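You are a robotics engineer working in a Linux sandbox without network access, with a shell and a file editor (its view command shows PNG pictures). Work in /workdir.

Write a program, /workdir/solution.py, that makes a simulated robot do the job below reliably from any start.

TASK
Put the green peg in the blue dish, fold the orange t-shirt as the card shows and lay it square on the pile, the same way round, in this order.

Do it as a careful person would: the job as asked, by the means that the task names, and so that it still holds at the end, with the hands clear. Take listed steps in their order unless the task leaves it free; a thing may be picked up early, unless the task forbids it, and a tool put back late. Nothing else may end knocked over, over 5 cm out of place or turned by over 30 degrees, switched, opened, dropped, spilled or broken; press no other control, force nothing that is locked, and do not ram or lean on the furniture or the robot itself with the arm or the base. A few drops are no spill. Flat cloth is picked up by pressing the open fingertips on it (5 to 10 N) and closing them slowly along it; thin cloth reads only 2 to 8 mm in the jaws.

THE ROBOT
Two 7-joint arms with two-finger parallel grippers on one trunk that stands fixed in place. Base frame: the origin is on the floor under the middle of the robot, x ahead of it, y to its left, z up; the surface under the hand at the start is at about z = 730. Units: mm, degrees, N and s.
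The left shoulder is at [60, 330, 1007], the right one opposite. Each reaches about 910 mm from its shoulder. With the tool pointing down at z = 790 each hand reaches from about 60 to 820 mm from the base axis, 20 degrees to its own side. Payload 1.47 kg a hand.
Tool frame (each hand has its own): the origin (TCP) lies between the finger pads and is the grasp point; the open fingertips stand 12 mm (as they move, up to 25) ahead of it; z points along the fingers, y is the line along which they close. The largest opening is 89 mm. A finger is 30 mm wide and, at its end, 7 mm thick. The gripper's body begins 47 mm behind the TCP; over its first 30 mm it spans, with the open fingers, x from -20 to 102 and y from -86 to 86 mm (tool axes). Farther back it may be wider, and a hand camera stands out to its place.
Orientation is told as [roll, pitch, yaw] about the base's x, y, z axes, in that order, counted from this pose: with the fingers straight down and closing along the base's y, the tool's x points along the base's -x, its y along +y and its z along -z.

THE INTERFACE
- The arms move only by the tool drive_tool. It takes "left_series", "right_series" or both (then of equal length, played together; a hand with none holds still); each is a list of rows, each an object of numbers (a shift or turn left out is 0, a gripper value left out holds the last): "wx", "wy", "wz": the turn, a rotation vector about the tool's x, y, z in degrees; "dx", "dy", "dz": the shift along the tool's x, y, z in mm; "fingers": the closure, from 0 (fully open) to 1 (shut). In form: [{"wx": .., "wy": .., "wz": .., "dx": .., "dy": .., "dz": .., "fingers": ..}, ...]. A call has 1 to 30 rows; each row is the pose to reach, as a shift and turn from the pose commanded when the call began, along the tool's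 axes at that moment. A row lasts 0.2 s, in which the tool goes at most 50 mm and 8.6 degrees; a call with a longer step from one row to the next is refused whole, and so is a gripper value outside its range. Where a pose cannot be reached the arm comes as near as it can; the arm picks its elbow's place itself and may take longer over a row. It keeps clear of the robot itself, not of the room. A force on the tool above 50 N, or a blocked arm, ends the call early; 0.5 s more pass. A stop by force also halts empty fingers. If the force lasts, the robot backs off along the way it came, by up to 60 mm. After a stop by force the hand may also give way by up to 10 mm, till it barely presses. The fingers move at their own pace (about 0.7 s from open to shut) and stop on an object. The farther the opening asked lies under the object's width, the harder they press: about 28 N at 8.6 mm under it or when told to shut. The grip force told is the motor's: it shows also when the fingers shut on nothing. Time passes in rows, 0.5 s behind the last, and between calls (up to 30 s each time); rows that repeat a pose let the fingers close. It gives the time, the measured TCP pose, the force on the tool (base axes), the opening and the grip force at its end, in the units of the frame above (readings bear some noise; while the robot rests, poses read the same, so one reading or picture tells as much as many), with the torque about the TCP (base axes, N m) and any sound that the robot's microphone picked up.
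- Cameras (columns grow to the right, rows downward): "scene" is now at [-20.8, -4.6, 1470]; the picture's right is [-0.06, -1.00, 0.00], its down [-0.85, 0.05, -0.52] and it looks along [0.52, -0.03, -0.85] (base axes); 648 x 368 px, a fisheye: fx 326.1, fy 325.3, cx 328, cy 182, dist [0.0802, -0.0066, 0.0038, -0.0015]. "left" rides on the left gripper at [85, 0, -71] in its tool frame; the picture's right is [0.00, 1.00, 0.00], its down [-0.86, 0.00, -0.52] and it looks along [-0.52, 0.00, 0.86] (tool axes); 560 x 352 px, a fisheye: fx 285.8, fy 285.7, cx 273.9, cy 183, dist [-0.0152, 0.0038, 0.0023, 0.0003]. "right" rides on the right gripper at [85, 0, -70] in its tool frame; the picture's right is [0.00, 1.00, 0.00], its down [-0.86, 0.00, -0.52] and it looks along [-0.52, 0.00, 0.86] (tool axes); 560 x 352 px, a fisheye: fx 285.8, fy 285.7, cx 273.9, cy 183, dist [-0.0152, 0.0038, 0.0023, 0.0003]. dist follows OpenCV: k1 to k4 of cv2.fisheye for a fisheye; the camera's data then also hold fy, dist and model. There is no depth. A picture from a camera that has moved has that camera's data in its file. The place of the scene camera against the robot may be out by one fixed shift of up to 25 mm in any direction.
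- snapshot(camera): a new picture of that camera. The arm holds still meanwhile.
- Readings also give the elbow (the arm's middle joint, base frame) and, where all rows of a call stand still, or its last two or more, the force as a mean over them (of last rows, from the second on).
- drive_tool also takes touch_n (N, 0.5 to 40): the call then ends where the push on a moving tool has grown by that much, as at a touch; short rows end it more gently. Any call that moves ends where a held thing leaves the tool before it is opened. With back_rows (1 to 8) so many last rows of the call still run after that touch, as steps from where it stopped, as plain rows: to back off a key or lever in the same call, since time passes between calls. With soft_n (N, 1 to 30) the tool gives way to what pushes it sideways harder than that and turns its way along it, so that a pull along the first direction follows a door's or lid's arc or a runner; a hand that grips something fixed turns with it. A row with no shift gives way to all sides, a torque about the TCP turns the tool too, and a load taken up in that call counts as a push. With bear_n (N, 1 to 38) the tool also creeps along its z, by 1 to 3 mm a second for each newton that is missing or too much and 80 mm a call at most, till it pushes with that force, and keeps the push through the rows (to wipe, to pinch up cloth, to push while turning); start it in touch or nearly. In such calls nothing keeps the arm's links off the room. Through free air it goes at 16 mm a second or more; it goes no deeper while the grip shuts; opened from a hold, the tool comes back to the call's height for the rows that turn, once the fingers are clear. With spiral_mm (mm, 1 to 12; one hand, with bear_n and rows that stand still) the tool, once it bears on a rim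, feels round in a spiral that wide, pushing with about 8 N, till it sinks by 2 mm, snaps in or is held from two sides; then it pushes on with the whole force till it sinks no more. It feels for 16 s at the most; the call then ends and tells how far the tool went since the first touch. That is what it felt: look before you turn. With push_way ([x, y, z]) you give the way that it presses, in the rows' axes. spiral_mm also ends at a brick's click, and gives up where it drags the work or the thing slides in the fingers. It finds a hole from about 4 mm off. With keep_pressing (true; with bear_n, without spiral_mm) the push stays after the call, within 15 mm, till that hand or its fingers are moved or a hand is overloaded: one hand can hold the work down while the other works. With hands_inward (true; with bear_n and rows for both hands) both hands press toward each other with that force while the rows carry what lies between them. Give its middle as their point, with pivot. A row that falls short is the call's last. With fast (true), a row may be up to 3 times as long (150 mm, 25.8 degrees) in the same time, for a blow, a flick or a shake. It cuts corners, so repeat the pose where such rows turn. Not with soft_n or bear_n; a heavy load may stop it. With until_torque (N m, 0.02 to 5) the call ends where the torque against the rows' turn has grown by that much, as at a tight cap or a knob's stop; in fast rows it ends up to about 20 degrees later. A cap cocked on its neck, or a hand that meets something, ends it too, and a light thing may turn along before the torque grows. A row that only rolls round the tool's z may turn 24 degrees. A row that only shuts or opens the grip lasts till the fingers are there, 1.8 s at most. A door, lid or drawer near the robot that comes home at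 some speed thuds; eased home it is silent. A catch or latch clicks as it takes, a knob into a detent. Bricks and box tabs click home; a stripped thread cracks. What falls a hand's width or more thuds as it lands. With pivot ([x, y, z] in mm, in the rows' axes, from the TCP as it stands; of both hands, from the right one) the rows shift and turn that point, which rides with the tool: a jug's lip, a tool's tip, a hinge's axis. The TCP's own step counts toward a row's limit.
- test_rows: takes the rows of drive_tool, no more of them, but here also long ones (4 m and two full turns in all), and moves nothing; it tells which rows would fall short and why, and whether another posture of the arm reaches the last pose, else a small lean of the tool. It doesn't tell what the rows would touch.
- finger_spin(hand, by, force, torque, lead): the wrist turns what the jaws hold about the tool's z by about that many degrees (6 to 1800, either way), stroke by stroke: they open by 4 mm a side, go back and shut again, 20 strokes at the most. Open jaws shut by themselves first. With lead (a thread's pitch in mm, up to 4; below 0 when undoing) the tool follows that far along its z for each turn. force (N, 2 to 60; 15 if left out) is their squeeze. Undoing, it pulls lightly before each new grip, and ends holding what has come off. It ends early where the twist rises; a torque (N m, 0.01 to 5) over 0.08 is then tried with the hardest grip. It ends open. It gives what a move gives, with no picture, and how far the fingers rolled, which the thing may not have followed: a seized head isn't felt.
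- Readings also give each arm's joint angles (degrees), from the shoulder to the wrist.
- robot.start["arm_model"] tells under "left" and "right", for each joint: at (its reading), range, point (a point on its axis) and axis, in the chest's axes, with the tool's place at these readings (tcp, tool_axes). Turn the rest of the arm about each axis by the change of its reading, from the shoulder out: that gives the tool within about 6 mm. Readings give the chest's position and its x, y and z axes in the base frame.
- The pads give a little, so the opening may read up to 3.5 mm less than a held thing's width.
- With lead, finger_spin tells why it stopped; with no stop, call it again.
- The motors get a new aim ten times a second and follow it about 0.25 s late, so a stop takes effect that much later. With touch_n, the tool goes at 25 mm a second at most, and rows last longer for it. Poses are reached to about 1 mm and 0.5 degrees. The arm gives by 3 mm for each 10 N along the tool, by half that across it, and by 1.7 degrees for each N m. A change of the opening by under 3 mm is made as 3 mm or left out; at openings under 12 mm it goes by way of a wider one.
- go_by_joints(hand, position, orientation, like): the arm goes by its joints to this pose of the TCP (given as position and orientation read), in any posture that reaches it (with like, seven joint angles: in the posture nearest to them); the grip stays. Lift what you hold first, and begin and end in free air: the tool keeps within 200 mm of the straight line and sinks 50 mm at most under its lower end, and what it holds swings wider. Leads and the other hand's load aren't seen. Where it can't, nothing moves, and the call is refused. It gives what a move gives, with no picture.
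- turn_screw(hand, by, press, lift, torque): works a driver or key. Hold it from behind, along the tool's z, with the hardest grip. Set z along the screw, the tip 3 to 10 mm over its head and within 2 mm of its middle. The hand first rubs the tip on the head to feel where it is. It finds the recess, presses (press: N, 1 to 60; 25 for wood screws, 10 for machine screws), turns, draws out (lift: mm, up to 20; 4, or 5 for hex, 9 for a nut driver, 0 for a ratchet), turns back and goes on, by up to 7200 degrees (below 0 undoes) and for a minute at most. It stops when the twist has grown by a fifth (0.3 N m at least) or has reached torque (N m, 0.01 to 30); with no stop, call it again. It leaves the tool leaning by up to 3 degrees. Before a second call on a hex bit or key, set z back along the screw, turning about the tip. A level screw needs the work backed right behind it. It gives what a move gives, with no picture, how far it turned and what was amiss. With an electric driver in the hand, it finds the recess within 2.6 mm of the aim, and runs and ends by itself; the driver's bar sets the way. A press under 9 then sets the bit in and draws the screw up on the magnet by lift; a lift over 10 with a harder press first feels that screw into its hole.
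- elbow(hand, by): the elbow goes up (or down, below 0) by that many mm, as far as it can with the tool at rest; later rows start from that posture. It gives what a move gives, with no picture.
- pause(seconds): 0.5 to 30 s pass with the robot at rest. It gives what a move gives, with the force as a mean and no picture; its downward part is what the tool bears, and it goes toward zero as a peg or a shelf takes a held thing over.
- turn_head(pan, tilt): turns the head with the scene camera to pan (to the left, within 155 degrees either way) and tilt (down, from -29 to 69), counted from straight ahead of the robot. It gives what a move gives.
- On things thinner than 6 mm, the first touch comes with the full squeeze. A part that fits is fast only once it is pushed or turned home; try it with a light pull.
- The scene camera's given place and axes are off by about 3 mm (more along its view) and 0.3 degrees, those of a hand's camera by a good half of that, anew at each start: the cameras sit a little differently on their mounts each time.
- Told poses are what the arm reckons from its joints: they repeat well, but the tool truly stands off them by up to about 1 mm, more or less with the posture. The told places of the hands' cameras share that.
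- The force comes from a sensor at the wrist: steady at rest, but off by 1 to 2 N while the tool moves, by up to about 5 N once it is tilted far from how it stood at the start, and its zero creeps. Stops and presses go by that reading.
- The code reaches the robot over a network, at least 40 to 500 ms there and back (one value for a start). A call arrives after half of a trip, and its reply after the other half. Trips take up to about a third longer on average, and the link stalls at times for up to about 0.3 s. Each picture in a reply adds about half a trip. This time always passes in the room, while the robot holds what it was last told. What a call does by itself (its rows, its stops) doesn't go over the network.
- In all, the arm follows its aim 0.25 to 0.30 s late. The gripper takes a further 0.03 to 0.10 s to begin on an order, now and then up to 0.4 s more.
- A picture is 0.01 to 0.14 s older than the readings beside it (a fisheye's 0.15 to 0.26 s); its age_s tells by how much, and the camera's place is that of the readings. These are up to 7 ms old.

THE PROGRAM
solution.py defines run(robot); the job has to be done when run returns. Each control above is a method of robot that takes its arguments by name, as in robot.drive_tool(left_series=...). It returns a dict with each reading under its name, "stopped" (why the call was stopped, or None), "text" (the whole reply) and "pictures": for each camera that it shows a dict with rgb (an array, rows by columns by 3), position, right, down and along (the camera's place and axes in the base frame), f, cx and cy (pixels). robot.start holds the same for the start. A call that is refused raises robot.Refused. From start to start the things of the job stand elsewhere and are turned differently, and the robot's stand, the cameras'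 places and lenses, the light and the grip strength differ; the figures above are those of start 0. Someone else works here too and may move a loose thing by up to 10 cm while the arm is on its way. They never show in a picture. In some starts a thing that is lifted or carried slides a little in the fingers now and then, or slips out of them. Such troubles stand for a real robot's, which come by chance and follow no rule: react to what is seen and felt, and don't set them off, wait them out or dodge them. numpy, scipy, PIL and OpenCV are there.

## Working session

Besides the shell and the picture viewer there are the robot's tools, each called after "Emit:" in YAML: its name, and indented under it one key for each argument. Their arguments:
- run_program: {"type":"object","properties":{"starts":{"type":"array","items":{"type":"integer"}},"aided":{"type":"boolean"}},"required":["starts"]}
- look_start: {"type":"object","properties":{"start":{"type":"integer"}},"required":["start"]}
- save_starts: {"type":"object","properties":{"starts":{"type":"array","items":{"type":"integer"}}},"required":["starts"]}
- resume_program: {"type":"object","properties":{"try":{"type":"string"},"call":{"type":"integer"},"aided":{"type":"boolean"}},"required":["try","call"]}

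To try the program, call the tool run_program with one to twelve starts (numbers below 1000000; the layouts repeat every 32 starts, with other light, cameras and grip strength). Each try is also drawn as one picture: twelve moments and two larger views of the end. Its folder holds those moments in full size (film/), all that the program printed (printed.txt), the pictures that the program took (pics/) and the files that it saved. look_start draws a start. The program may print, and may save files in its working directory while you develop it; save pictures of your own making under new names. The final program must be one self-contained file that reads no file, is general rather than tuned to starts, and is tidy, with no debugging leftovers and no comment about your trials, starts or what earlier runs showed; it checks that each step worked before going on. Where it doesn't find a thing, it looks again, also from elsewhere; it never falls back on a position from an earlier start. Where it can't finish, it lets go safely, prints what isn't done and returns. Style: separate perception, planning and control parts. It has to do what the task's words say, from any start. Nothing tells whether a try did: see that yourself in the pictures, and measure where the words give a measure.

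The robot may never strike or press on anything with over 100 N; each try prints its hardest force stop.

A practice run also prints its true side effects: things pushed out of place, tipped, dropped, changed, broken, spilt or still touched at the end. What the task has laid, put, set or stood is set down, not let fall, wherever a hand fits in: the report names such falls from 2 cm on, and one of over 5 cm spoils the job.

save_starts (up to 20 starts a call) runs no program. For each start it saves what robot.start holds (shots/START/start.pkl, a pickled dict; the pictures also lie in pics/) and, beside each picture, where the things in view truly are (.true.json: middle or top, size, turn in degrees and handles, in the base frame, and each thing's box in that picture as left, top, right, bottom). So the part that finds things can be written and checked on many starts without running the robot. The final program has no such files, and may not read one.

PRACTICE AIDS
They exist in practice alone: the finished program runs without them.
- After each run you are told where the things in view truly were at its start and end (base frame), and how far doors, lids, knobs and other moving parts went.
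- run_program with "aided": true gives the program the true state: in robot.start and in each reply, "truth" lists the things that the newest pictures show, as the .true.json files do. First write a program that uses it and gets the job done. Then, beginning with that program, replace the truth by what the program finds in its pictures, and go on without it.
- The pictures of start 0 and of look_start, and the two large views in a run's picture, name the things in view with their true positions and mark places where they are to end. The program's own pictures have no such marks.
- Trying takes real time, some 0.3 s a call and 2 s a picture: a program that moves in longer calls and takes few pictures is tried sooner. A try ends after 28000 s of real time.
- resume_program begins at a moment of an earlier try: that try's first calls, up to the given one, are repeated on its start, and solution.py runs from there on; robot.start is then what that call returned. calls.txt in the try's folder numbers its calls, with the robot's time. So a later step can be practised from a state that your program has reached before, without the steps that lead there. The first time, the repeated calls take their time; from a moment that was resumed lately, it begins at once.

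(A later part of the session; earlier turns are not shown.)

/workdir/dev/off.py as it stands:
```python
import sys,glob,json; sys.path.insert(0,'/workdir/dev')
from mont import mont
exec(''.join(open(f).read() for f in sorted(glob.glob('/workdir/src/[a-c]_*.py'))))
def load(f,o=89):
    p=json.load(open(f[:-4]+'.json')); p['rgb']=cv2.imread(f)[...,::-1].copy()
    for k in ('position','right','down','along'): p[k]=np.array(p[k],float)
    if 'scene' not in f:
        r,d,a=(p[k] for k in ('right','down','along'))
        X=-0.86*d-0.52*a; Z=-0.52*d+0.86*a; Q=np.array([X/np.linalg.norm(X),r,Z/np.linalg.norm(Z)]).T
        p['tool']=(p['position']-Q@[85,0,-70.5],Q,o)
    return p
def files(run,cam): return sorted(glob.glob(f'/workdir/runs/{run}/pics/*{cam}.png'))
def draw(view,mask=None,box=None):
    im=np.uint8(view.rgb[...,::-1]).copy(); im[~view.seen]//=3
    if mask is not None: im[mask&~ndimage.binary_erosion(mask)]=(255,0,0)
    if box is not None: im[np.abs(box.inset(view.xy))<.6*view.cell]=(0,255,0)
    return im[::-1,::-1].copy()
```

Emit:
run_program:
  starts: [322,360,395,426,463,496,513,548]

```text
start 322: the program ran to its end; ended at 406 s after 225 calls; force stops 0; side effects: none; picture: runs/029_start322/film.png
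truly, at the start (base frame, mm): green peg middle [474.0, 86.0, 738.0], turned -27.0 degrees; kid dish top [727.0, 225.0, 735.0], turned -90.0 degrees; orange t-shirt middle [536.0, -115.0, 732.0], its own corners (two of the hem, then the upper outer ends) [[304.0, -282.0, 732.0], [305.0, 51.0, 732.0], [651.0, 137.0, 733.0], [651.0, -368.0, 733.0]], the middle of its top edge [739.0, -115.0, 732.0], 100% lying open; folded t-shirt middle [450.0, 251.0, 761.0], turned -82.0 degrees; folded t-shirt middle [452.0, 248.0, 740.0], turned -85.0 degrees; teal mailer right inner wall middle [406.0, 427.0, 731.0], turned to -0.0 degrees (shut 90.0, open 0.0); blue dish middle [727.0, 225.0, 744.0], turned -90.0 degrees; teal mailer right wall top middle [406.0, 459.0, 731.0], turned to -0.0 degrees (shut 90.0, open 0.0); teal mailer right outer wall middle [406.0, 492.0, 731.0], turned to -0.0 degrees (shut 90.0, open 0.0); teal mailer right back ear middle [486.0, 502.0, 731.0], turned to 0.0 degrees (shut 90.0, open 0.0); teal mailer right lid wing middle [567.0, 511.0, 731.0], turned to 0.0 degrees (shut 90.0, open 0.0); teal mailer right front ear middle [327.0, 503.0, 731.0], turned to -0.0 degrees (shut 90.0, open 0.0); felt pen middle [811.0, 371.0, 737.0], turned 86.0 degrees
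truly, at the end (base frame, mm): green peg middle [726.0, 225.0, 743.0], turned -90.0 degrees; kid dish top [727.0, 225.0, 735.0], turned -90.0 degrees; orange t-shirt middle [442.0, 253.0, 783.0], its own corners (two of the hem, then the upper outer ends) [[541.0, 305.0, 781.0], [558.0, 229.0, 781.0], [465.0, 321.0, 785.0], [474.0, 209.0, 781.0]], the middle of its top edge [553.0, 268.0, 777.0], 26% lying open; teal mailer right outer wall middle [406.0, 492.0, 731.0], turned to -0.0 degrees (shut 90.0, open 0.0); teal mailer right wall top middle [406.0, 459.0, 731.0], turned to -0.0 degrees (shut 90.0, open 0.0); teal mailer right back ear middle [486.0, 502.0, 731.0], turned to 0.0 degrees (shut 90.0, open 0.0); teal mailer right front ear middle [327.0, 503.0, 731.0], turned to -0.0 degrees (shut 90.0, open 0.0); teal mailer middle [406.0, 605.0, 731.0], turned -90.0 degrees; teal mailer right inner wall middle [406.0, 427.0, 731.0], turned to -0.0 degrees (shut 90.0, open 0.0); teal mailer back wall middle [487.0, 605.0, 731.0], turned to -0.0 degrees (shut 90.0, open 0.0); teal mailer front wall middle [325.0, 605.0, 731.0], turned to 0.0 degrees (shut 90.0, open 0.0); teal mailer right lid wing middle [567.0, 511.0, 731.0], turned to 0.0 degrees (shut 90.0, open 0.0); teal mailer lid middle [567.0, 605.0, 731.0], turned to -0.0 degrees (shut 90.0, open 0.0); teal mailer left outer wall middle [406.0, 718.0, 731.0], turned to -0.0 degrees (shut 90.0, open 0.0); teal mailer left wall top middle [406.0, 751.0, 731.0], turned to -0.0 degrees (shut 90.0, open 0.0); teal mailer left lid wing middle [567.0, 698.0, 731.0], turned to 0.0 degrees (shut 90.0, open 0.0)
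truly, parts that move: teal mailer right inner wall turns from 90 (shut) to 0 (open) degrees: -0 at the start, -0 to -0 on the way, -0 at the end; teal mailer right wall top turns from 90 (shut) to 0 (open) degrees: -0 at the start, -0 to -0 on the way, -0 at the end; teal mailer right outer wall turns from 90 (shut) to 0 (open) degrees: -0 at the start, -0 to -0 on the way, -0 at the end; teal mailer right back ear turns from 90 (shut) to 0 (open) degrees: 0 at the start, 0 to 0 on the way, 0 at the end; teal mailer right lid wing turns from 90 (shut) to 0 (open) degrees: 0 at the start, 0 to 0 on the way, 0 at the end; teal mailer right front ear turns from 90 (shut) to 0 (open) degrees: -0 at the start, -0 to -0 on the way, -0 at the end; teal mailer back wall turns from 90 (shut) to 0 (open) degrees: -0 at the start, -0 to -0 on the way, -0 at the end; teal mailer front wall turns from 90 (shut) to 0 (open) degrees: 0 at the start, 0 to 0 on the way, 0 at the end
Done: the peg is in the dish and the folded shirt lies on the pile.

start 360: the program ran to its end; ended at 422 s after 234 calls; force stops 0; side effects: none; picture: runs/029_start360/film.png
truly, at the start (base frame, mm): green peg middle [442.0, 103.0, 738.0], turned -24.0 degrees; kid dish top [727.0, 225.0, 735.0], turned -90.0 degrees; orange t-shirt middle [536.0, -115.0, 732.0], its own corners (two of the hem, then the upper outer ends) [[304.0, -282.0, 732.0], [305.0, 51.0, 732.0], [651.0, 137.0, 733.0], [651.0, -368.0, 733.0]], the middle of its top edge [739.0, -115.0, 732.0], 100% lying open; folded t-shirt middle [464.0, 288.0, 761.0], turned -95.0 degrees; folded t-shirt middle [462.0, 275.0, 740.0], turned -98.0 degrees; teal mailer right inner wall middle [406.0, 427.0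, 731.0], turned to -0.0 degrees (shut 90.0, open 0.0); teal mailer right wall top middle [406.0, 459.0, 731.0], turned to -0.0 degrees (shut 90.0, open 0.0); teal mailer right outer wall middle [406.0, 492.0, 731.0], turned to -0.0 degrees (shut 90.0, open 0.0); teal mailer right back ear middle [486.0, 502.0, 731.0], turned to 0.0 degrees (shut 90.0, open 0.0); blue dish middle [727.0, 225.0, 744.0], turned -90.0 degrees; teal mailer right front ear middle [327.0, 503.0, 731.0], turned to -0.0 degrees (shut 90.0, open 0.0); teal mailer right lid wing middle [567.0, 511.0, 731.0], turned to 0.0 degrees (shut 90.0, open 0.0)
truly, at the end (base frame, mm): green peg middle [730.0, 226.0, 743.0], turned -88.0 degrees; kid dish top [727.0, 225.0, 735.0], turned -90.0 degrees; orange t-shirt middle [456.0, 287.0, 783.0], its own corners (two of the hem, then the upper outer ends) [[566.0, 322.0, 778.0], [553.0, 232.0, 777.0], [494.0, 343.0, 786.0], [489.0, 231.0, 782.0]], the middle of its top edge [567.0, 270.0, 773.0], 27% lying open; teal mailer back wall middle [487.0, 605.0, 731.0], turned to -0.0 degrees (shut 90.0, open 0.0); teal mailer right back ear middle [486.0, 502.0, 731.0], turned to 0.0 degrees (shut 90.0, open 0.0); teal mailer right lid wing middle [567.0, 511.0, 731.0], turned to 0.0 degrees (shut 90.0, open 0.0); teal mailer lid middle [567.0, 605.0, 731.0], turned to -0.0 degrees (shut 90.0, open 0.0); teal mailer middle [406.0, 605.0, 731.0], turned -90.0 degrees; teal mailer right outer wall middle [406.0, 492.0, 731.0], turned to -0.0 degrees (shut 90.0, open 0.0); teal mailer right wall top middle [406.0, 459.0, 731.0], turned to -0.0 degrees (shut 90.0, open 0.0); teal mailer right inner wall middle [406.0, 427.0, 731.0], turned to -0.0 degrees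 (shut 90.0, open 0.0); teal mailer left back ear middle [486.0, 707.0, 731.0], turned to 0.0 degrees (shut 90.0, open 0.0); teal mailer tuck flap middle [642.0, 605.0, 731.0], turned to -0.0 degrees (shut 90.0, open 0.0); teal mailer left lid wing middle [567.0, 698.0, 731.0], turned to 0.0 degrees (shut 90.0, open 0.0); teal mailer right front ear middle [327.0, 503.0, 731.0], turned to -0.0 degrees (shut 90.0, open 0.0); teal mailer front wall middle [325.0, 605.0, 731.0], turned to 0.0 degrees (shut 90.0, open 0.0)
truly, parts that move: teal mailer right inner wall turns from 90 (shut) to 0 (open) degrees: -0 at the start, -0 to -0 on the way, -0 at the end; teal mailer right wall top turns from 90 (shut) to 0 (open) degrees: -0 at the start, -0 to -0 on the way, -0 at the end; teal mailer right outer wall turns from 90 (shut) to 0 (open) degrees: -0 at the start, -0 to -0 on the way, -0 at the end; teal mailer right back ear turns from 90 (shut) to 0 (open) degrees: 0 at the start, 0 to 0 on the way, 0 at the end; teal mailer right front ear turns from 90 (shut) to 0 (open) degrees: -0 at the start, -0 to -0 on the way, -0 at the end; teal mailer right lid wing turns from 90 (shut) to 0 (open) degrees: 0 at the start, 0 to 0 on the way, 0 at the end; teal mailer back wall turns from 90 (shut) to 0 (open) degrees: -0 at the start, -0 to -0 on the way, -0 at the end; teal mailer lid turns from 90 (shut) to 0 (open) degrees: -0 at the start, -0 to -0 on the way, -0 at the end
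Done: the peg is in the dish and the folded shirt lies on the pile.

start 395: the program ran to its end; ended at 454 s after 225 calls; force stops 0; side effects: none; picture: runs/029_start395/film.png
truly, at the start (base frame, mm): green peg middle [342.0, 72.0, 738.0], turned -3.0 degrees; kid dish top [677.0, 175.0, 735.0], turned -90.0 degrees; orange t-shirt middle [486.0, -165.0, 732.0], its own corners (two of the hem, then the upper outer ends) [[254.0, -332.0, 732.0], [255.0, 1.0, 732.0], [601.0, 87.0, 733.0], [601.0, -418.0, 733.0]], the middle of its top edge [689.0, -165.0, 732.0], 100% lying open; folded t-shirt middle [465.0, 249.0, 761.0], turned -100.0 degrees; folded t-shirt middle [462.0, 237.0, 740.0], turned -103.0 degrees; blue dish middle [677.0, 175.0, 744.0], turned -90.0 degrees; teal mailer right inner wall middle [356.0, 377.0, 731.0], turned to 0.0 degrees (shut 90.0, open 0.0); teal mailer right wall top middle [356.0, 409.0, 731.0], turned to -0.0 degrees (shut 90.0, open 0.0)
truly, at the end (base frame, mm): green peg middle [677.0, 174.0, 743.0], turned 89.0 degrees; kid dish top [677.0, 175.0, 735.0], turned -90.0 degrees; orange t-shirt middle [450.0, 253.0, 782.0], its own corners (two of the hem, then the upper outer ends) [[564.0, 276.0, 778.0], [547.0, 206.0, 780.0], [481.0, 308.0, 785.0], [462.0, 196.0, 781.0]], the middle of its top edge [563.0, 228.0, 776.0], 27% lying open; teal mailer lid middle [517.0, 555.0, 731.0], turned to 0.0 degrees (shut 90.0, open 0.0); teal mailer right lid wing middle [517.0, 462.0, 731.0], turned to 0.0 degrees (shut 90.0, open 0.0); teal mailer back wall middle [437.0, 555.0, 731.0], turned to -0.0 degrees (shut 90.0, open 0.0); teal mailer tuck flap middle [592.0, 555.0, 731.0],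 turned to 0.0 degrees (shut 90.0, open 0.0); teal mailer right back ear middle [436.0, 453.0, 731.0], turned to 0.0 degrees (shut 90.0, open 0.0); teal mailer left lid wing middle [517.0, 649.0, 731.0], turned to 0.0 degrees (shut 90.0, open 0.0); teal mailer middle [356.0, 555.0, 731.0], turned -90.0 degrees; teal mailer left back ear middle [436.0, 658.0, 732.0], turned to 0.0 degrees (shut 90.0, open 0.0); teal mailer right outer wall middle [356.0, 442.0, 731.0], turned to -0.0 degrees (shut 90.0, open 0.0); teal mailer right wall top middle [356.0, 409.0, 731.0], turned to -0.0 degrees (shut 90.0, open 0.0); teal mailer right inner wall middle [356.0, 377.0, 731.0], turned to -0.0 degrees (shut 90.0, open 0.0); teal mailer front wall middle [275.0, 555.0, 731.0], turned to 0.0 degrees (shut 90.0, open 0.0); teal mailer right front ear middle [276.0, 453.0, 731.0], turned to -0.0 degrees (shut 90.0, open 0.0)
truly, parts that move: teal mailer right inner wall turns from 90 (shut) to 0 (open) degrees: 0 at the start, 0 to 0 on the way, -0 at the end; teal mailer right wall top turns from 90 (shut) to 0 (open) degrees: -0 at the start, -0 to -0 on the way, -0 at the end; teal mailer right back ear turns from 90 (shut) to 0 (open) degrees: 0 at the start, 0 to 0 on the way, 0 at the end; teal mailer right lid wing turns from 90 (shut) to 0 (open) degrees: 0 at the start, 0 to 0 on the way, 0 at the end; teal mailer right outer wall turns from 90 (shut) to 0 (open) degrees: -0 at the start, -0 to -0 on the way, -0 at the end; teal mailer right front ear turns from 90 (shut) to 0 (open) degrees: -0 at the start, -0 to -0 on the way, -0 at the end; teal mailer back wall turns from 90 (shut) to 0 (open) degrees: -0 at the start, -0 to -0 on the way, -0 at the end; teal mailer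 lid turns from 90 (shut) to 0 (open) degrees: -0 at the start, -0 to -0 on the way, 0 at the end
Done: the peg is in the dish and the folded shirt lies on the pile.

start 426: the program ran to its end; ended at 411 s after 225 calls; force stops 0; side effects: none; picture: runs/029_start426/film.png
truly, at the start (base frame, mm): green peg middle [447.0, 50.0, 738.0], turned 24.0 degrees; kid dish top [727.0, 175.0, 735.0], turned -90.0 degrees; orange t-shirt middle [536.0, -165.0, 732.0], its own corners (two of the hem, then the upper outer ends) [[304.0, -332.0, 732.0], [305.0, 1.0, 732.0], [651.0, 87.0, 733.0], [651.0, -418.0, 733.0]], the middle of its top edge [739.0, -165.0, 732.0], 100% lying open; folded t-shirt middle [479.0, 257.0, 761.0], turned -63.0 degrees; folded t-shirt middle [481.0, 246.0, 740.0], turned -65.0 degrees; blue dish middle [727.0, 175.0, 744.0], turned -90.0 degrees; folding card middle [863.0, -204.0, 845.0], turned -91.0 degrees; felt pen middle [811.0, 321.0, 737.0], turned 86.0 degrees; teal mailer right inner wall middle [406.0, 377.0, 731.0], turned to -0.0 degrees (shut 90.0, open 0.0); teal mailer right lid wing middle [567.0, 461.0, 731.0], turned to 0.0 degrees (shut 90.0, open 0.0); teal mailer right wall top middle [406.0, 409.0, 731.0], turned to -0.0 degrees (shut 90.0, open 0.0); teal mailer right back ear middle [486.0, 452.0, 731.0], turned to 0.0 degrees (shut 90.0, open 0.0); teal mailer right outer wall middle [406.0, 442.0, 731.0], turned to -0.0 degrees (shut 90.0, open 0.0); felt pen cap middle [867.0, 317.0, 737.0], turned 86.0 degrees; teal mailer right front ear middle [327.0, 453.0, 731.0], turned to -0.0 degrees (shut 90.0, open 0.0)
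truly, at the end (base frame, mm): green peg middle [726.0, 173.0, 743.0], turned 91.0 degrees; kid dish top [727.0, 175.0, 735.0], turned -90.0 degrees; orange t-shirt middle [473.0, 250.0, 783.0], its own corners (two of the hem, then the upper outer ends) [[543.0, 338.0, 778.0], [578.0, 270.0, 782.0], [468.0, 324.0, 785.0], [527.0, 219.0, 781.0]], the middle of its top edge [579.0, 292.0, 777.0], 27% lying open; teal mailer right front ear middle [327.0, 453.0, 731.0], turned to -0.0 degrees (shut 90.0, open 0.0); teal mailer front wall middle [325.0, 555.0, 731.0], turned to 0.0 degrees (shut 90.0, open 0.0); teal mailer right outer wall middle [406.0, 442.0, 731.0], turned to -0.0 degrees (shut 90.0, open 0.0); teal mailer middle [406.0, 555.0, 731.0], turned -90.0 degrees; teal mailer right wall top middle [406.0, 409.0, 731.0], turned to -0.0 degrees (shut 90.0, open 0.0); teal mailer right inner wall middle [406.0, 377.0, 731.0], turned to -0.0 degrees (shut 90.0, open 0.0); teal mailer right back ear middle [486.0, 452.0, 731.0], turned to 0.0 degrees (shut 90.0, open 0.0); teal mailer back wall middle [487.0, 555.0, 731.0], turned to -0.0 degrees (shut 90.0, open 0.0); teal mailer left front ear middle [327.0, 657.0, 731.0], turned to -0.0 degrees (shut 90.0, open 0.0); teal mailer left outer wall middle [406.0, 668.0, 731.0], turned to -0.0 degrees (shut 90.0, open 0.0); teal mailer left back ear middle [486.0, 657.0, 731.0], turned to 0.0 degrees (shut 90.0, open 0.0); teal mailer right lid wing middle [567.0, 461.0, 731.0], turned to 0.0 degrees (shut 90.0, open 0.0); teal mailer lid middle [567.0, 555.0, 731.0], turned to -0.0 degrees (shut 90.0, open 0.0)
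truly, parts that move: teal mailer right inner wall turns from 90 (shut) to 0 (open) degrees: -0 at the start, -0 to -0 on the way, -0 at the end; teal mailer right lid wing turns from 90 (shut) to 0 (open) degrees: 0 at the start, 0 to 0 on the way, 0 at the end; teal mailer right wall top turns from 90 (shut) to 0 (open) degrees: -0 at the start, -0 to -0 on the way, -0 at the end; teal mailer right back ear turns from 90 (shut) to 0 (open) degrees: 0 at the start, 0 to 0 on the way, 0 at the end; teal mailer right outer wall turns from 90 (shut) to 0 (open) degrees: -0 at the start, -0 to -0 on the way, -0 at the end; teal mailer right front ear turns from 90 (shut) to 0 (open) degrees: -0 at the start, -0 to -0 on the way, -0 at the end; teal mailer back wall turns from 90 (shut) to 0 (open) degrees: -0 at the start, -0 to -0 on the way, -0 at the end; teal mailer lid turns from 90 (shut) to 0 (open) degrees: -0 at the start, -0 to -0 on the way, -0 at the end
Done: the peg is in the dish and the folded shirt lies on the pile.

start 463: the program ran to its end; ended at 457 s after 234 calls; force stops 0; side effects: none; picture: runs/029_start463/film.png
truly, at the start (base frame, mm): green peg middle [446.0, 104.0, 738.0], turned 24.0 degrees; kid dish top [727.0, 225.0, 735.0], turned -90.0 degrees; orange t-shirt middle [536.0, -115.0, 732.0], its own corners (two of the hem, then the upper outer ends) [[304.0, -282.0, 732.0], [305.0, 51.0, 732.0], [651.0, 137.0, 733.0], [651.0, -368.0, 733.0]], the middle of its top edge [739.0, -115.0, 732.0], 100% lying open; folded t-shirt middle [513.0, 279.0, 761.0], turned -68.0 degrees; folded t-shirt middle [515.0, 272.0, 740.0], turned -71.0 degrees; teal mailer right inner wall middle [406.0, 427.0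, 731.0], turned to -0.0 degrees (shut 90.0, open 0.0); teal mailer right wall top middle [406.0, 459.0, 731.0], turned to -0.0 degrees (shut 90.0, open 0.0); teal mailer right outer wall middle [406.0, 492.0, 731.0], turned to -0.0 degrees (shut 90.0, open 0.0); teal mailer right back ear middle [486.0, 502.0, 731.0], turned to 0.0 degrees (shut 90.0, open 0.0); blue dish middle [727.0, 225.0, 744.0], turned -90.0 degrees; teal mailer right lid wing middle [567.0, 511.0, 731.0], turned to 0.0 degrees (shut 90.0, open 0.0); teal mailer right front ear middle [327.0, 503.0, 731.0], turned to -0.0 degrees (shut 90.0, open 0.0)
truly, at the end (base frame, mm): green peg middle [727.0, 225.0, 743.0], turned 90.0 degrees; kid dish top [727.0, 225.0, 735.0], turned -90.0 degrees; orange t-shirt middle [505.0, 276.0, 783.0], its own corners (two of the hem, then the upper outer ends) [[580.0, 387.0, 779.0], [618.0, 284.0, 786.0], [517.0, 338.0, 785.0], [551.0, 239.0, 781.0]], the middle of its top edge [608.0, 310.0, 780.0], 27% lying open; teal mailer right outer wall middle [406.0, 492.0, 731.0], turned to -0.0 degrees (shut 90.0, open 0.0); teal mailer right wall top middle [406.0, 459.0, 731.0], turned to -0.0 degrees (shut 90.0, open 0.0); teal mailer right back ear middle [486.0, 502.0, 731.0], turned to 0.0 degrees (shut 90.0, open 0.0); teal mailer middle [406.0, 605.0, 731.0], turned -90.0 degrees; teal mailer right front ear middle [327.0, 503.0, 731.0], turned to -0.0 degrees (shut 90.0, open 0.0); teal mailer right inner wall middle [406.0, 427.0, 731.0], turned to -0.0 degrees (shut 90.0, open 0.0); teal mailer back wall middle [487.0, 605.0, 731.0], turned to -0.0 degrees (shut 90.0, open 0.0); teal mailer front wall middle [325.0, 605.0, 731.0], turned to 0.0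 degrees (shut 90.0, open 0.0); teal mailer right lid wing middle [567.0, 511.0, 731.0], turned to 0.0 degrees (shut 90.0, open 0.0); teal mailer lid middle [567.0, 605.0, 731.0], turned to -0.0 degrees (shut 90.0, open 0.0); teal mailer left outer wall middle [406.0, 718.0, 731.0], turned to -0.0 degrees (shut 90.0, open 0.0); teal mailer left back ear middle [486.0, 707.0, 731.0], turned to 0.0 degrees (shut 90.0, open 0.0); teal mailer left front ear middle [327.0, 707.0, 731.0], turned to -0.0 degrees (shut 90.0, open 0.0)
truly, parts that move: teal mailer right inner wall turns from 90 (shut) to 0 (open) degrees: -0 at the start, -0 to -0 on the way, -0 at the end; teal mailer right wall top turns from 90 (shut) to 0 (open) degrees: -0 at the start, -0 to -0 on the way, -0 at the end; teal mailer right outer wall turns from 90 (shut) to 0 (open) degrees: -0 at the start, -0 to -0 on the way, -0 at the end; teal mailer right back ear turns from 90 (shut) to 0 (open) degrees: 0 at the start, 0 to 0 on the way, 0 at the end; teal mailer right lid wing turns from 90 (shut) to 0 (open) degrees: 0 at the start, 0 to 0 on the way, 0 at the end; teal mailer right front ear turns from 90 (shut) to 0 (open) degrees: -0 at the start, -0 to -0 on the way, -0 at the end; teal mailer back wall turns from 90 (shut) to 0 (open) degrees: -0 at the start, -0 to -0 on the way, -0 at the end; teal mailer lid turns from 90 (shut) to 0 (open) degrees: -0 at the start, -0 to -0 on the way, -0 at the end
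Done: the peg is in the dish and the folded shirt lies on the pile.

start 496: the program ran to its end; ended at 386 s after 222 calls; force stops 0; side effects: none; picture: runs/029_start496/film.png
truly, at the start (base frame, mm): green peg middle [317.0, -29.0, 738.0], turned 18.0 degrees; kid dish top [677.0, 75.0, 735.0], turned -90.0 degrees; orange t-shirt middle [486.0, -265.0, 732.0], its own corners (two of the hem, then the upper outer ends) [[254.0, -432.0, 732.0], [255.0, -99.0, 732.0], [601.0, -13.0, 733.0], [601.0, -518.0, 733.0]], the middle of its top edge [689.0, -265.0, 732.0], 100% lying open; folded t-shirt middle [380.0, 141.0, 761.0], turned -74.0 degrees; folded t-shirt middle [382.0, 138.0, 740.0], turned -76.0 degrees; teal mailer right inner wall middle [356.0, 277.0, 731.0], turned to -0.0 degrees (shut 90.0, open 0.0); teal mailer right wall top middle [356.0, 309.0, 731.0], turned to -0.0 degrees (shut 90.0, open 0.0); teal mailer right outer wall middle [356.0, 342.0, 731.0], turned to -0.0 degrees (shut 90.0, open 0.0); teal mailer right back ear middle [436.0, 352.0, 731.0], turned to 0.0 degrees (shut 90.0, open 0.0); blue dish middle [677.0, 75.0, 744.0], turned -90.0 degrees; teal mailer right front ear middle [276.0, 353.0, 731.0], turned to -0.0 degrees (shut 90.0, open 0.0)
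truly, at the end (base frame, mm): green peg middle [677.0, 76.0, 743.0], turned 90.0 degrees; kid dish top [677.0, 75.0, 735.0], turned -90.0 degrees; orange t-shirt middle [372.0, 132.0, 783.0], its own corners (two of the hem, then the upper outer ends) [[456.0, 228.0, 781.0], [485.0, 124.0, 780.0], [391.0, 194.0, 785.0], [408.0, 91.0, 782.0]], the middle of its top edge [482.0, 156.0, 773.0], 27% lying open; teal mailer right front ear middle [276.0, 353.0, 731.0], turned to -0.0 degrees (shut 90.0, open 0.0); teal mailer front wall middle [275.0, 455.0, 731.0], turned to 0.0 degrees (shut 90.0, open 0.0); teal mailer right outer wall middle [356.0, 342.0, 731.0], turned to -0.0 degrees (shut 90.0, open 0.0); teal mailer middle [356.0, 455.0, 731.0], turned -90.0 degrees; teal mailer right wall top middle [356.0, 309.0, 731.0], turned to -0.0 degrees (shut 90.0, open 0.0); teal mailer right inner wall middle [356.0, 277.0, 731.0], turned to -0.0 degrees (shut 90.0, open 0.0); teal mailer right back ear middle [436.0, 352.0, 731.0], turned to 0.0 degrees (shut 90.0, open 0.0); teal mailer back wall middle [437.0, 455.0, 731.0], turned to -0.0 degrees (shut 90.0, open 0.0); teal mailer left back ear middle [436.0, 557.0, 731.0], turned to 0.0 degrees (shut 90.0, open 0.0); teal mailer right lid wing middle [517.0, 361.0, 731.0], turned to 0.0 degrees (shut 90.0, open 0.0); teal mailer lid middle [517.0, 455.0, 731.0], turned to -0.0 degrees (shut 90.0, open 0.0); teal mailer left inner wall middle [356.0, 633.0, 731.0], turned to -0.0 degrees (shut 90.0, open 0.0); folded t-shirt middle [380.0, 141.0, 761.0], turned -74.0 degrees
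truly, parts that move: teal mailer right inner wall turns from 90 (shut) to 0 (open) degrees: -0 at the start, -0 to -0 on the way, -0 at the end; teal mailer right wall top turns from 90 (shut) to 0 (open) degrees: -0 at the start, -0 to -0 on the way, -0 at the end; teal mailer right outer wall turns from 90 (shut) to 0 (open) degrees: -0 at the start, -0 to -0 on the way, -0 at the end; teal mailer right back ear turns from 90 (shut) to 0 (open) degrees: 0 at the start, 0 to 0 on the way, 0 at the end; teal mailer right front ear turns from 90 (shut) to 0 (open) degrees: -0 at the start, -0 to -0 on the way, -0 at the end; teal mailer right lid wing turns from 90 (shut) to 0 (open) degrees: 0 at the start, 0 to 0 on the way, 0 at the end; teal mailer back wall turns from 90 (shut) to 0 (open) degrees: -0 at the start, -0 to -0 on the way, -0 at the end; teal mailer front wall turns from 90 (shut) to 0 (open) degrees: 0 at the start, 0 to 0 on the way, 0 at the end
Done: the peg is in the dish and the folded shirt lies on the pile.

start 513: the program ran to its end; ended at 425 s after 234 calls; force stops 0; side effects: none; picture: runs/029_start513/film.png
truly, at the start (base frame, mm): green peg middle [323.0, 105.0, 738.0], turned -3.0 degrees; kid dish top [727.0, 225.0, 735.0], turned -90.0 degrees; orange t-shirt middle [536.0, -115.0, 732.0], its own corners (two of the hem, then the upper outer ends) [[304.0, -282.0, 732.0], [305.0, 51.0, 732.0], [651.0, 137.0, 733.0], [651.0, -368.0, 733.0]], the middle of its top edge [739.0, -115.0, 732.0], 100% lying open; folded t-shirt middle [465.0, 264.0, 761.0], turned -105.0 degrees; folded t-shirt middle [461.0, 256.0, 740.0], turned -108.0 degrees; teal mailer right inner wall middle [406.0, 427.0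, 731.0], turned to -0.0 degrees (shut 90.0, open 0.0); teal mailer right wall top middle [406.0, 459.0, 731.0], turned to -0.0 degrees (shut 90.0, open 0.0); blue dish middle [727.0, 225.0, 744.0], turned -90.0 degrees; teal mailer right outer wall middle [406.0, 492.0, 731.0], turned to -0.0 degrees (shut 90.0, open 0.0)
truly, at the end (base frame, mm): green peg middle [727.0, 223.0, 743.0], turned 92.0 degrees; kid dish top [727.0, 225.0, 735.0], turned -90.0 degrees; orange t-shirt middle [451.0, 273.0, 783.0], its own corners (two of the hem, then the upper outer ends) [[566.0, 294.0, 778.0], [554.0, 203.0, 786.0], [498.0, 327.0, 785.0], [468.0, 231.0, 780.0]], the middle of its top edge [556.0, 247.0, 777.0], 26% lying open; teal mailer right lid wing middle [567.0, 511.0, 731.0], turned to 0.0 degrees (shut 90.0, open 0.0); teal mailer right back ear middle [486.0, 502.0, 731.0], turned to 0.0 degrees (shut 90.0, open 0.0); teal mailer lid middle [567.0, 605.0, 731.0], turned to -0.0 degrees (shut 90.0, open 0.0); teal mailer back wall middle [487.0, 605.0, 731.0], turned to -0.0 degrees (shut 90.0, open 0.0); teal mailer right outer wall middle [406.0, 492.0, 731.0], turned to -0.0 degrees (shut 90.0, open 0.0); teal mailer right wall top middle [406.0, 459.0, 731.0], turned to -0.0 degrees (shut 90.0, open 0.0); teal mailer tuck flap middle [642.0, 605.0, 731.0], turned to -0.0 degrees (shut 90.0, open 0.0); teal mailer middle [406.0, 605.0, 731.0], turned -90.0 degrees; teal mailer right inner wall middle [406.0, 427.0, 731.0], turned to -0.0 degrees (shut 90.0, open 0.0); teal mailer left lid wing middle [567.0, 698.0, 731.0], turned to 0.0 degrees (shut 90.0, open 0.0); teal mailer left back ear middle [486.0, 707.0, 731.0], turned to 0.0 degrees (shut 90.0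, open 0.0); teal mailer right front ear middle [327.0, 503.0, 731.0], turned to -0.0 degrees (shut 90.0, open 0.0); teal mailer front wall middle [325.0, 605.0, 731.0], turned to 0.0 degrees (shut 90.0, open 0.0)
truly, parts that move: teal mailer right inner wall turns from 90 (shut) to 0 (open) degrees: -0 at the start, -0 to -0 on the way, -0 at the end; teal mailer right wall top turns from 90 (shut) to 0 (open) degrees: -0 at the start, -0 to -0 on the way, -0 at the end; teal mailer right outer wall turns from 90 (shut) to 0 (open) degrees: -0 at the start, -0 to -0 on the way, -0 at the end; teal mailer right back ear turns from 90 (shut) to 0 (open) degrees: 0 at the start, 0 to 0 on the way, 0 at the end; teal mailer right lid wing turns from 90 (shut) to 0 (open) degrees: 0 at the start, 0 to 0 on the way, 0 at the end; teal mailer right front ear turns from 90 (shut) to 0 (open) degrees: -0 at the start, -0 to -0 on the way, -0 at the end; teal mailer back wall turns from 90 (shut) to 0 (open) degrees: -0 at the start, -0 to -0 on the way, -0 at the end; teal mailer lid turns from 90 (shut) to 0 (open) degrees: -0 at the start, -0 to -0 on the way, -0 at the end
Done: the peg is in the dish and the folded shirt lies on the pile.

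start 548: the program ran to its end; ended at 449 s after 251 calls; force stops 0; side effects: kid dish was pushed out of place; picture: runs/029_start548/film.png
truly, at the start (base frame, mm): green peg middle [317.0, 24.0, 738.0], turned 13.0 degrees; kid dish top [677.0, 125.0, 735.0], turned -90.0 degrees; orange t-shirt middle [486.0, -215.0, 732.0], its own corners (two of the hem, then the upper outer ends) [[254.0, -382.0, 732.0], [255.0, -49.0, 732.0], [601.0, 37.0, 733.0], [601.0, -468.0, 733.0]], the middle of its top edge [689.0, -215.0, 732.0], 100% lying open; folded t-shirt middle [401.0, 199.0, 761.0], turned -76.0 degrees; folded t-shirt middle [403.0, 197.0, 740.0], turned -78.0 degrees; folding card middle [803.0, -304.0, 845.0], turned -89.0 degrees; teal mailer right inner wall middle [356.0, 327.0, 731.0], turned to -0.0 degrees (shut 90.0, open 0.0); teal mailer right wall top middle [356.0, 359.0, 731.0], turned to -0.0 degrees (shut 90.0, open 0.0); blue dish middle [677.0, 125.0, 744.0], turned -90.0 degrees; teal mailer right back ear middle [436.0, 402.0, 731.0], turned to 0.0 degrees (shut 90.0, open 0.0); teal mailer right outer wall middle [356.0, 392.0, 731.0], turned to -0.0 degrees (shut 90.0, open 0.0); teal mailer right lid wing middle [517.0, 411.0, 731.0], turned to 0.0 degrees (shut 90.0, open 0.0); teal mailer right front ear middle [277.0, 403.0, 731.0], turned to -0.0 degrees (shut 90.0, open 0.0)
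truly, at the end (base frame, mm): green peg middle [723.0, 149.0, 743.0], turned 105.0 degrees; kid dish top [723.0, 148.0, 735.0], turned -75.0 degrees; orange t-shirt middle [395.0, 195.0, 783.0], its own corners (two of the hem, then the upper outer ends) [[476.0, 268.0, 782.0], [503.0, 176.0, 777.0], [423.0, 256.0, 785.0], [436.0, 159.0, 781.0]], the middle of its top edge [510.0, 220.0, 773.0], 28% lying open; teal mailer middle [356.0, 505.0, 731.0], turned -90.0 degrees; teal mailer right outer wall middle [356.0, 392.0, 731.0], turned to -0.0 degrees (shut 90.0, open 0.0); teal mailer front wall middle [275.0, 505.0, 731.0], turned to 0.0 degrees (shut 90.0, open 0.0); teal mailer right front ear middle [277.0, 403.0, 731.0], turned to -0.0 degrees (shut 90.0, open 0.0); teal mailer right wall top middle [356.0, 359.0, 731.0], turned to -0.0 degrees (shut 90.0, open 0.0); teal mailer back wall middle [437.0, 505.0, 731.0], turned to -0.0 degrees (shut 90.0, open 0.0); teal mailer right back ear middle [436.0, 402.0, 731.0], turned to 0.0 degrees (shut 90.0, open 0.0); teal mailer right inner wall middle [356.0, 327.0, 731.0], turned to -0.0 degrees (shut 90.0, open 0.0); teal mailer left outer wall middle [356.0, 618.0, 731.0], turned to -0.0 degrees (shut 90.0, open 0.0); teal mailer left back ear middle [436.0, 607.0, 731.0], turned to 0.0 degrees (shut 90.0, open 0.0); teal mailer right lid wing middle [517.0, 411.0, 731.0], turned to 0.0 degrees (shut 90.0, open 0.0); teal mailer lid middle [517.0, 505.0, 731.0], turned to -0.0 degrees (shut 90.0, open 0.0); teal mailer left inner wall middle [356.0, 683.0, 731.0], turned to -0.0 degrees (shut 90.0, open 0.0)
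truly, parts that move: teal mailer right inner wall turns from 90 (shut) to 0 (open) degrees: -0 at the start, -0 to -0 on the way, -0 at the end; teal mailer right wall top turns from 90 (shut) to 0 (open) degrees: -0 at the start, -0 to -0 on the way, -0 at the end; teal mailer right back ear turns from 90 (shut) to 0 (open) degrees: 0 at the start, 0 to 0 on the way, 0 at the end; teal mailer right outer wall turns from 90 (shut) to 0 (open) degrees: -0 at the start, -0 to -0 on the way, -0 at the end; teal mailer right lid wing turns from 90 (shut) to 0 (open) degrees: 0 at the start, 0 to 0 on the way, 0 at the end; teal mailer right front ear turns from 90 (shut) to 0 (open) degrees: -0 at the start, -0 to -0 on the way, -0 at the end; teal mailer back wall turns from 90 (shut) to 0 (open) degrees: -0 at the start, -0 to -0 on the way, -0 at the end; teal mailer front wall turns from 90 (shut) to 0 (open) degrees: 0 at the start, 0 to 0 on the way, 0 at the end
Done: the peg is in the dish and the folded shirt lies on the pile.
```

```bash
cd /workdir && sed -n 1,85p runs/029_start548/log.txt | cut -c1-250; python3 dev/g.py 029
```

```text
{}
===== put_peg_in_dish
1 withdraw/locate_pile t=2.0 w=2 | R [429.8,-379.5,1000.2] ln[0,0] F[0,0,-1] o88.8 g0 J[53,-34,-48,127,-25,79,-120]
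2 travel/view* t=4.1 w=5 | L [469.6,200.5,1112.0] ln[-19,0] F[0,0,0] o88.8 g0 J[-13,13,34,74,0,113,-159]
3 travel/view t=5.2 w=6 | L [469.5,200.3,1111.8] ln[-19,0] F[0,0,0] o88.8 g0 J[-13,13,34,74,0,113,-159]
5 snap left 
   > squared_box Box [399.7, 197.9] a15.2 218x175 
   > find_pile Box [399.7, 197.9] a15.2 218x175 
6 travel/view* t=9.2 w=15 | L [386.9,245.7,991.2] ln[5,-18] F[0,0,0] o88.8 g0 J[6,-34,-3,143,18,66,-78]
7 travel/view t=10.3 w=16 | L [387.0,245.7,991.3] ln[5,-18] F[0,0,0] o88.8 g0 J[6,-34,-3,143,18,66,-78]
9 snap left 
10 travel/view* t=13.2 w=23 | L [473.8,268.7,992.2] ln[5,-18] F[0,0,0] o88.8 g0 J[-1,-16,-1,128,20,65,-85]
11 travel/view t=14.3 w=24 | L [473.9,268.8,991.9] ln[5,-18] F[0,0,0] o88.8 g0 J[-1,-16,-1,128,20,65,-85]
13 snap left 
   > top_height 766.0 
   > squared_box Box [398.9, 199.9] a15.2 222x178 
   > find_pile Box [398.9, 199.9] a15.2 222x178 
14 travel/view* t=19.3 w=34 | L [609.2,200.2,1111.6] ln[-5,-3] F[0,-1,0] o88.8 g0 J[-12,38,52,44,-25,112,-155]
15 travel/view t=20.4 w=35 | L [609.3,200.1,1111.7] ln[-5,-3] F[0,0,0] o88.8 g0 J[-12,38,52,44,-25,112,-155]
17 snap left 
   > find_dish Box [676.0, 124.0] a-90.0 132x104 
18 travel/view* t=24.2 w=44 | L [675.8,173.5,929.9] ln[0,-19] F[0,0,0] o88.8 g0 J[-4,32,16,79,11,68,-85]
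19 travel/view t=25.3 w=45 | L [675.7,173.2,911.1] ln[0,-19] F[0,0,0] o88.8 g0 J[-4,33,16,81,11,65,-86]
21 snap left 
   > find_dish Box [677.0, 126.0] a-90.0 130x102 
   > find_peg None 
22 travel/view t=28.3 w=51 | L [676.5,173.1,930.7] ln[0,0] F[0,0,0] o88.8 g0 J[8,35,10,71,-6,74,-72]
23 travel/view* t=30.9 w=53 | L [468.7,199.7,1111.7] ln[-19,0] F[0,0,0] o88.8 g0 J[-10,13,30,74,0,114,-160]
24 travel/view t=31.9 w=55 | L [469.0,199.6,1111.7] ln[-19,0] F[0,0,0] o88.8 g0 J[-10,13,30,73,0,114,-160]
26 snap left 
   > find_peg Box [317.3, 23.5] a12.8 85x30 
27 travel/take_peg* t=35.6 w=62 | L [317.0,23.8,930.2] ln[0,0] F[0,0,0] o88.8 g0 J[49,-12,1,132,0,60,-118]
28 travel/take_peg t=37.1 w=64 | L [317.1,23.4,825.1] ln[0,0] F[0,0,0] o42.0 g0 J[48,-2,2,141,0,42,-117]
30 snap left 
   > find_peg Box [318.1, 23.3] a12.6 87x23 
31 take_peg/put_peg_in_dish t=39.6 w=71 | L [318.4,23.1,761.4] ln[0,0] F[0,0,0] o42.0 g0 J[48,7,2,143,0,30,-117]
32 take_peg/put_peg_in_dish t=41.5 w=73 | L [318.1,23.3,734.5] ln[0,0] F[0,0,0] o42.0 g0 J[48,12,2,143,-1,25,-117]
33 take_peg/put_peg_in_dish t=42.7 w=75 | L [318.0,23.5,734.5] ln[0,0] F[0,0,0] o20.0 g22 J[48,12,2,144,-1,25,-117]
34 carry_peg/put_peg_in_dish t=46.8 w=82 | L [677.1,126.2,776.4] ln[0,0] F[-1,0,2] o20.0 g22 J[30,47,-16,78,14,57,-80]
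36 snap left 
   > dish_is_at False 
37 carry_peg/put_peg_in_dish t=52.2 w=93 | L [317.6,23.7,776.0] ln[0,0] F[0,0,0] o19.6 g22 J[47,4,3,143,0,32,-117]
38 set_down/carry_peg t=53.7 w=96 | L [318.2,23.6,756.3] ln[0,0] F[0,0,0] o19.6 g22 J[46,8,3,144,-1,29,-117]
39 set_down/carry_peg t=56.3 w=101 | L [317.5,23.3,737.2] ln[0,0] F[0,0,0] o19.6 g22 J[46,11,3,144,-1,25,-116] stopped in row 10 (left hand): the force on the tool changed by as much as was asked; the 
40 let_go/carry_peg t=58.2 w=103 | L [317.7,23.5,797.6] ln[0,0] F[0,0,0] o34.4 g0 J[46,1,4,143,0,36,-117]
41 travel/view t=59.5 w=105 | L [317.9,23.4,929.5] ln[0,0] F[0,0,0] o34.4 g0 J[45,-12,5,132,1,60,-118]
42 travel/view* t=61.4 w=108 | L [677.1,175.2,929.8] ln[0,-19] F[0,0,0] o34.4 g0 J[-4,32,16,79,11,67,-86]
43 travel/view t=62.5 w=109 | L [676.5,175.2,911.5] ln[0,-19] F[0,0,0] o88.8 g0 J[-4,33,16,81,12,65,-86]
45 snap left 
   > find_dish Box [723.2, 148.9] a-75.7 132x102 
46 travel/view t=65.4 w=114 | L [677.0,174.7,930.7] ln[0,0] F[0,0,0] o88.8 g0 J[8,35,10,71,-6,74,-73]
47 travel/view* t=66.7 w=117 | L [710.0,195.8,929.8] ln[5,-18] F[0,0,0] o88.8 g0 J[-9,35,21,76,6,64,-71]
48 travel/view t=67.7 w=118 | L [710.7,196.3,911.8] ln[5,-18] F[0,0,0] o88.8 g0 J[-9,36,20,78,6,61,-71]
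50 snap left 
   > find_dish Box [722.4, 149.1] a-75.3 132x102 
   > find_peg None 
51 travel/view t=70.7 w=123 | L [710.9,196.7,929.9] ln[0,0] F[0,0,0] o88.8 g0 J[4,44,13,57,-9,80,-60]
52 travel/view* t=73.6 w=128 | L [469.4,200.4,1111.5] ln[-19,0] F[0,0,0] o88.8 g0 J[-14,13,34,74,0,113,-160]
53 travel/view t=74.6 w=129 | L [469.5,200.2,1111.6] ln[-19,0] F[0,0,0] o88.8 g0 J[-14,13,34,74,0,113,-159]
55 snap left 
   > find_peg Box [321.8, 24.5] a12.5 84x29 
56 travel/take_peg* t=78.3 w=136 | L [321.2,25.2,929.7] ln[0,0] F[0,0,0] o88.8 g0 J[48,-12,1,132,0,60,-118]
57 travel/take_peg t=79.8 w=138 | L [321.6,24.3,824.6] ln[0,0] F[0,0,0] o41.6 g0 J[48,-2,2,141,0,42,-118]
59 snap left 
   > find_peg Box [322.7, 24.2] a12.5 87x23 
60 take_peg/put_peg_in_dish t=82.3 w=143 | L [322.7,24.6,761.5] ln[0,0] F[0,0,0] o41.6 g0 J[47,7,2,143,0,30,-118]
61 take_peg/put_peg_in_dish t=84.2 w=145 | L [322.7,24.7,734.5] ln[0,0] F[0,0,0] o41.6 g0 J[47,12,2,143,-1,25,-118]
62 take_peg/put_peg_in_dish t=85.4 w=147 | L [322.6,24.8,734.5] ln[0,0] F[0,0,0] o20.0 g22 J[47,12,2,143,-1,25,-118]
63 carry_peg/put_peg_in_dish t=90.1 w=153 | L [722.8,148.5,776.1] ln[0,0] F[0,0,0] o20.0 g22 J[26,56,-18,61,17,65,-68]
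65 snap left 
   > dish_is_at True 
66 set_down/carry_peg t=93.1 w=160 | L [722.4,148.7,756.1] ln[0,0] F[0,0,0] o20.0 g22 J[25,58,-18,62,17,62,-68]
67 set_down/carry_peg t=95.7 w=164 | L [722.8,149.0,739.4] ln[0,0] F[0,0,1] o20.0 g22 J[25,60,-17,62,17,61,-68] stopped in row 10 (left hand): the force on the tool changed by as much as was asked; the 
68 let_go/carry_peg t=97.7 w=168 | L [722.2,149.0,799.7] ln[0,0] F[0,0,0] o34.8 g0 J[25,54,-18,61,16,67,-67]
69 travel/view t=99.0 w=169 | L [722.1,149.1,928.6] ln[1,0] F[0,0,-1] o34.8 g0 J[23,51,-17,46,13,84,-65]
70 travel/view* t=100.7 w=171 | L [710.2,196.8,930.2] ln[5,-18] F[0,0,0] o34.8 g0 J[-9,35,21,76,6,63,-70]
71 travel/view t=102.3 w=173 | L [709.6,196.5,911.5] ln[5,-18] F[0,0,0] o88.8 g0 J[-9,35,21,79,7,60,-71]
73 snap left 
   > find_dish Box [722.7, 149.1] a-75.4 132x102 
   > find_peg Box [723.2, 149.9] a-74.7 81x22 
74 withdraw/put_peg_in_dish t=107.2 w=181 | L [430.6,379.7,999.7] ln[0,0] F[0,0,0] o88.8 g0 J[-22,-21,12,128,5,73,-87]
===== fold_sides
75 travel/view* t=109.6 w=184 | R [468.8,-199.3,1111.8] ln[-19,0] F[-1,0,-1] o88.8 g0 J[-12,13,32,74,0,113,-160]
76 travel/view t=110.7 w=186 | R [468.8,-199.7,1111.6] ln[-19,0] F[-1,0,-1] o88.8 g0 J[-12,13,32,74,0,113,-159]
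78 snap right 
029_start322  near  +6 far  +2 left  +2 right  +9 size 224x177 span181 wn174 wf180 off[4. 6.] da+0.9 out2 pk['221x179', '220x176']
029_start360  near  +6 far  +5 left  -3 right  +0 size 228x180 span185 wn174 wf185 off[ 6. -2.] da-0.3 out3 pk['221x180', '219x180']
029_start395  near  -0 far  -1 left  -0 right  +6 size 228x179 span184 wn178 wf179 off[-1.  3.] da+0.7 out3 pk['218x179', '217x179']
029_start426  near  +1 far  +7 left  -6 right  -1 size 233x178 span183 wn174 wf183 off[ 3. -4.] da+1.3 out3 pk['222x179', '221x178']
029_start463  near  +3 far  +3 left  +3 right  -1 size 229x184 span193 wn173 wf194 off[ 2. -0.] da+1.6 out5 pk['217x172', '216x172']
029_start496  near  +0 far  +1 left  -5 right  -8 size 230x186 span192 wn181 wf191 off[ 0. -8.] da+0.7 out4 pk['220x183', '218x182']
029_start513  near  -9 far  -6 left +10 right  +9 size 226x178 span186 wn168 wf188 off[-7.  8.] da+3.2 out5 pk['221x174', '220x173']
029_start548  near  +2 far  +3 left  -1 right  +2 size 229x181 span186 wn178 wf185 off[ 2. -1.] da+0.6 out3 pk['219x180', '220x180']
```

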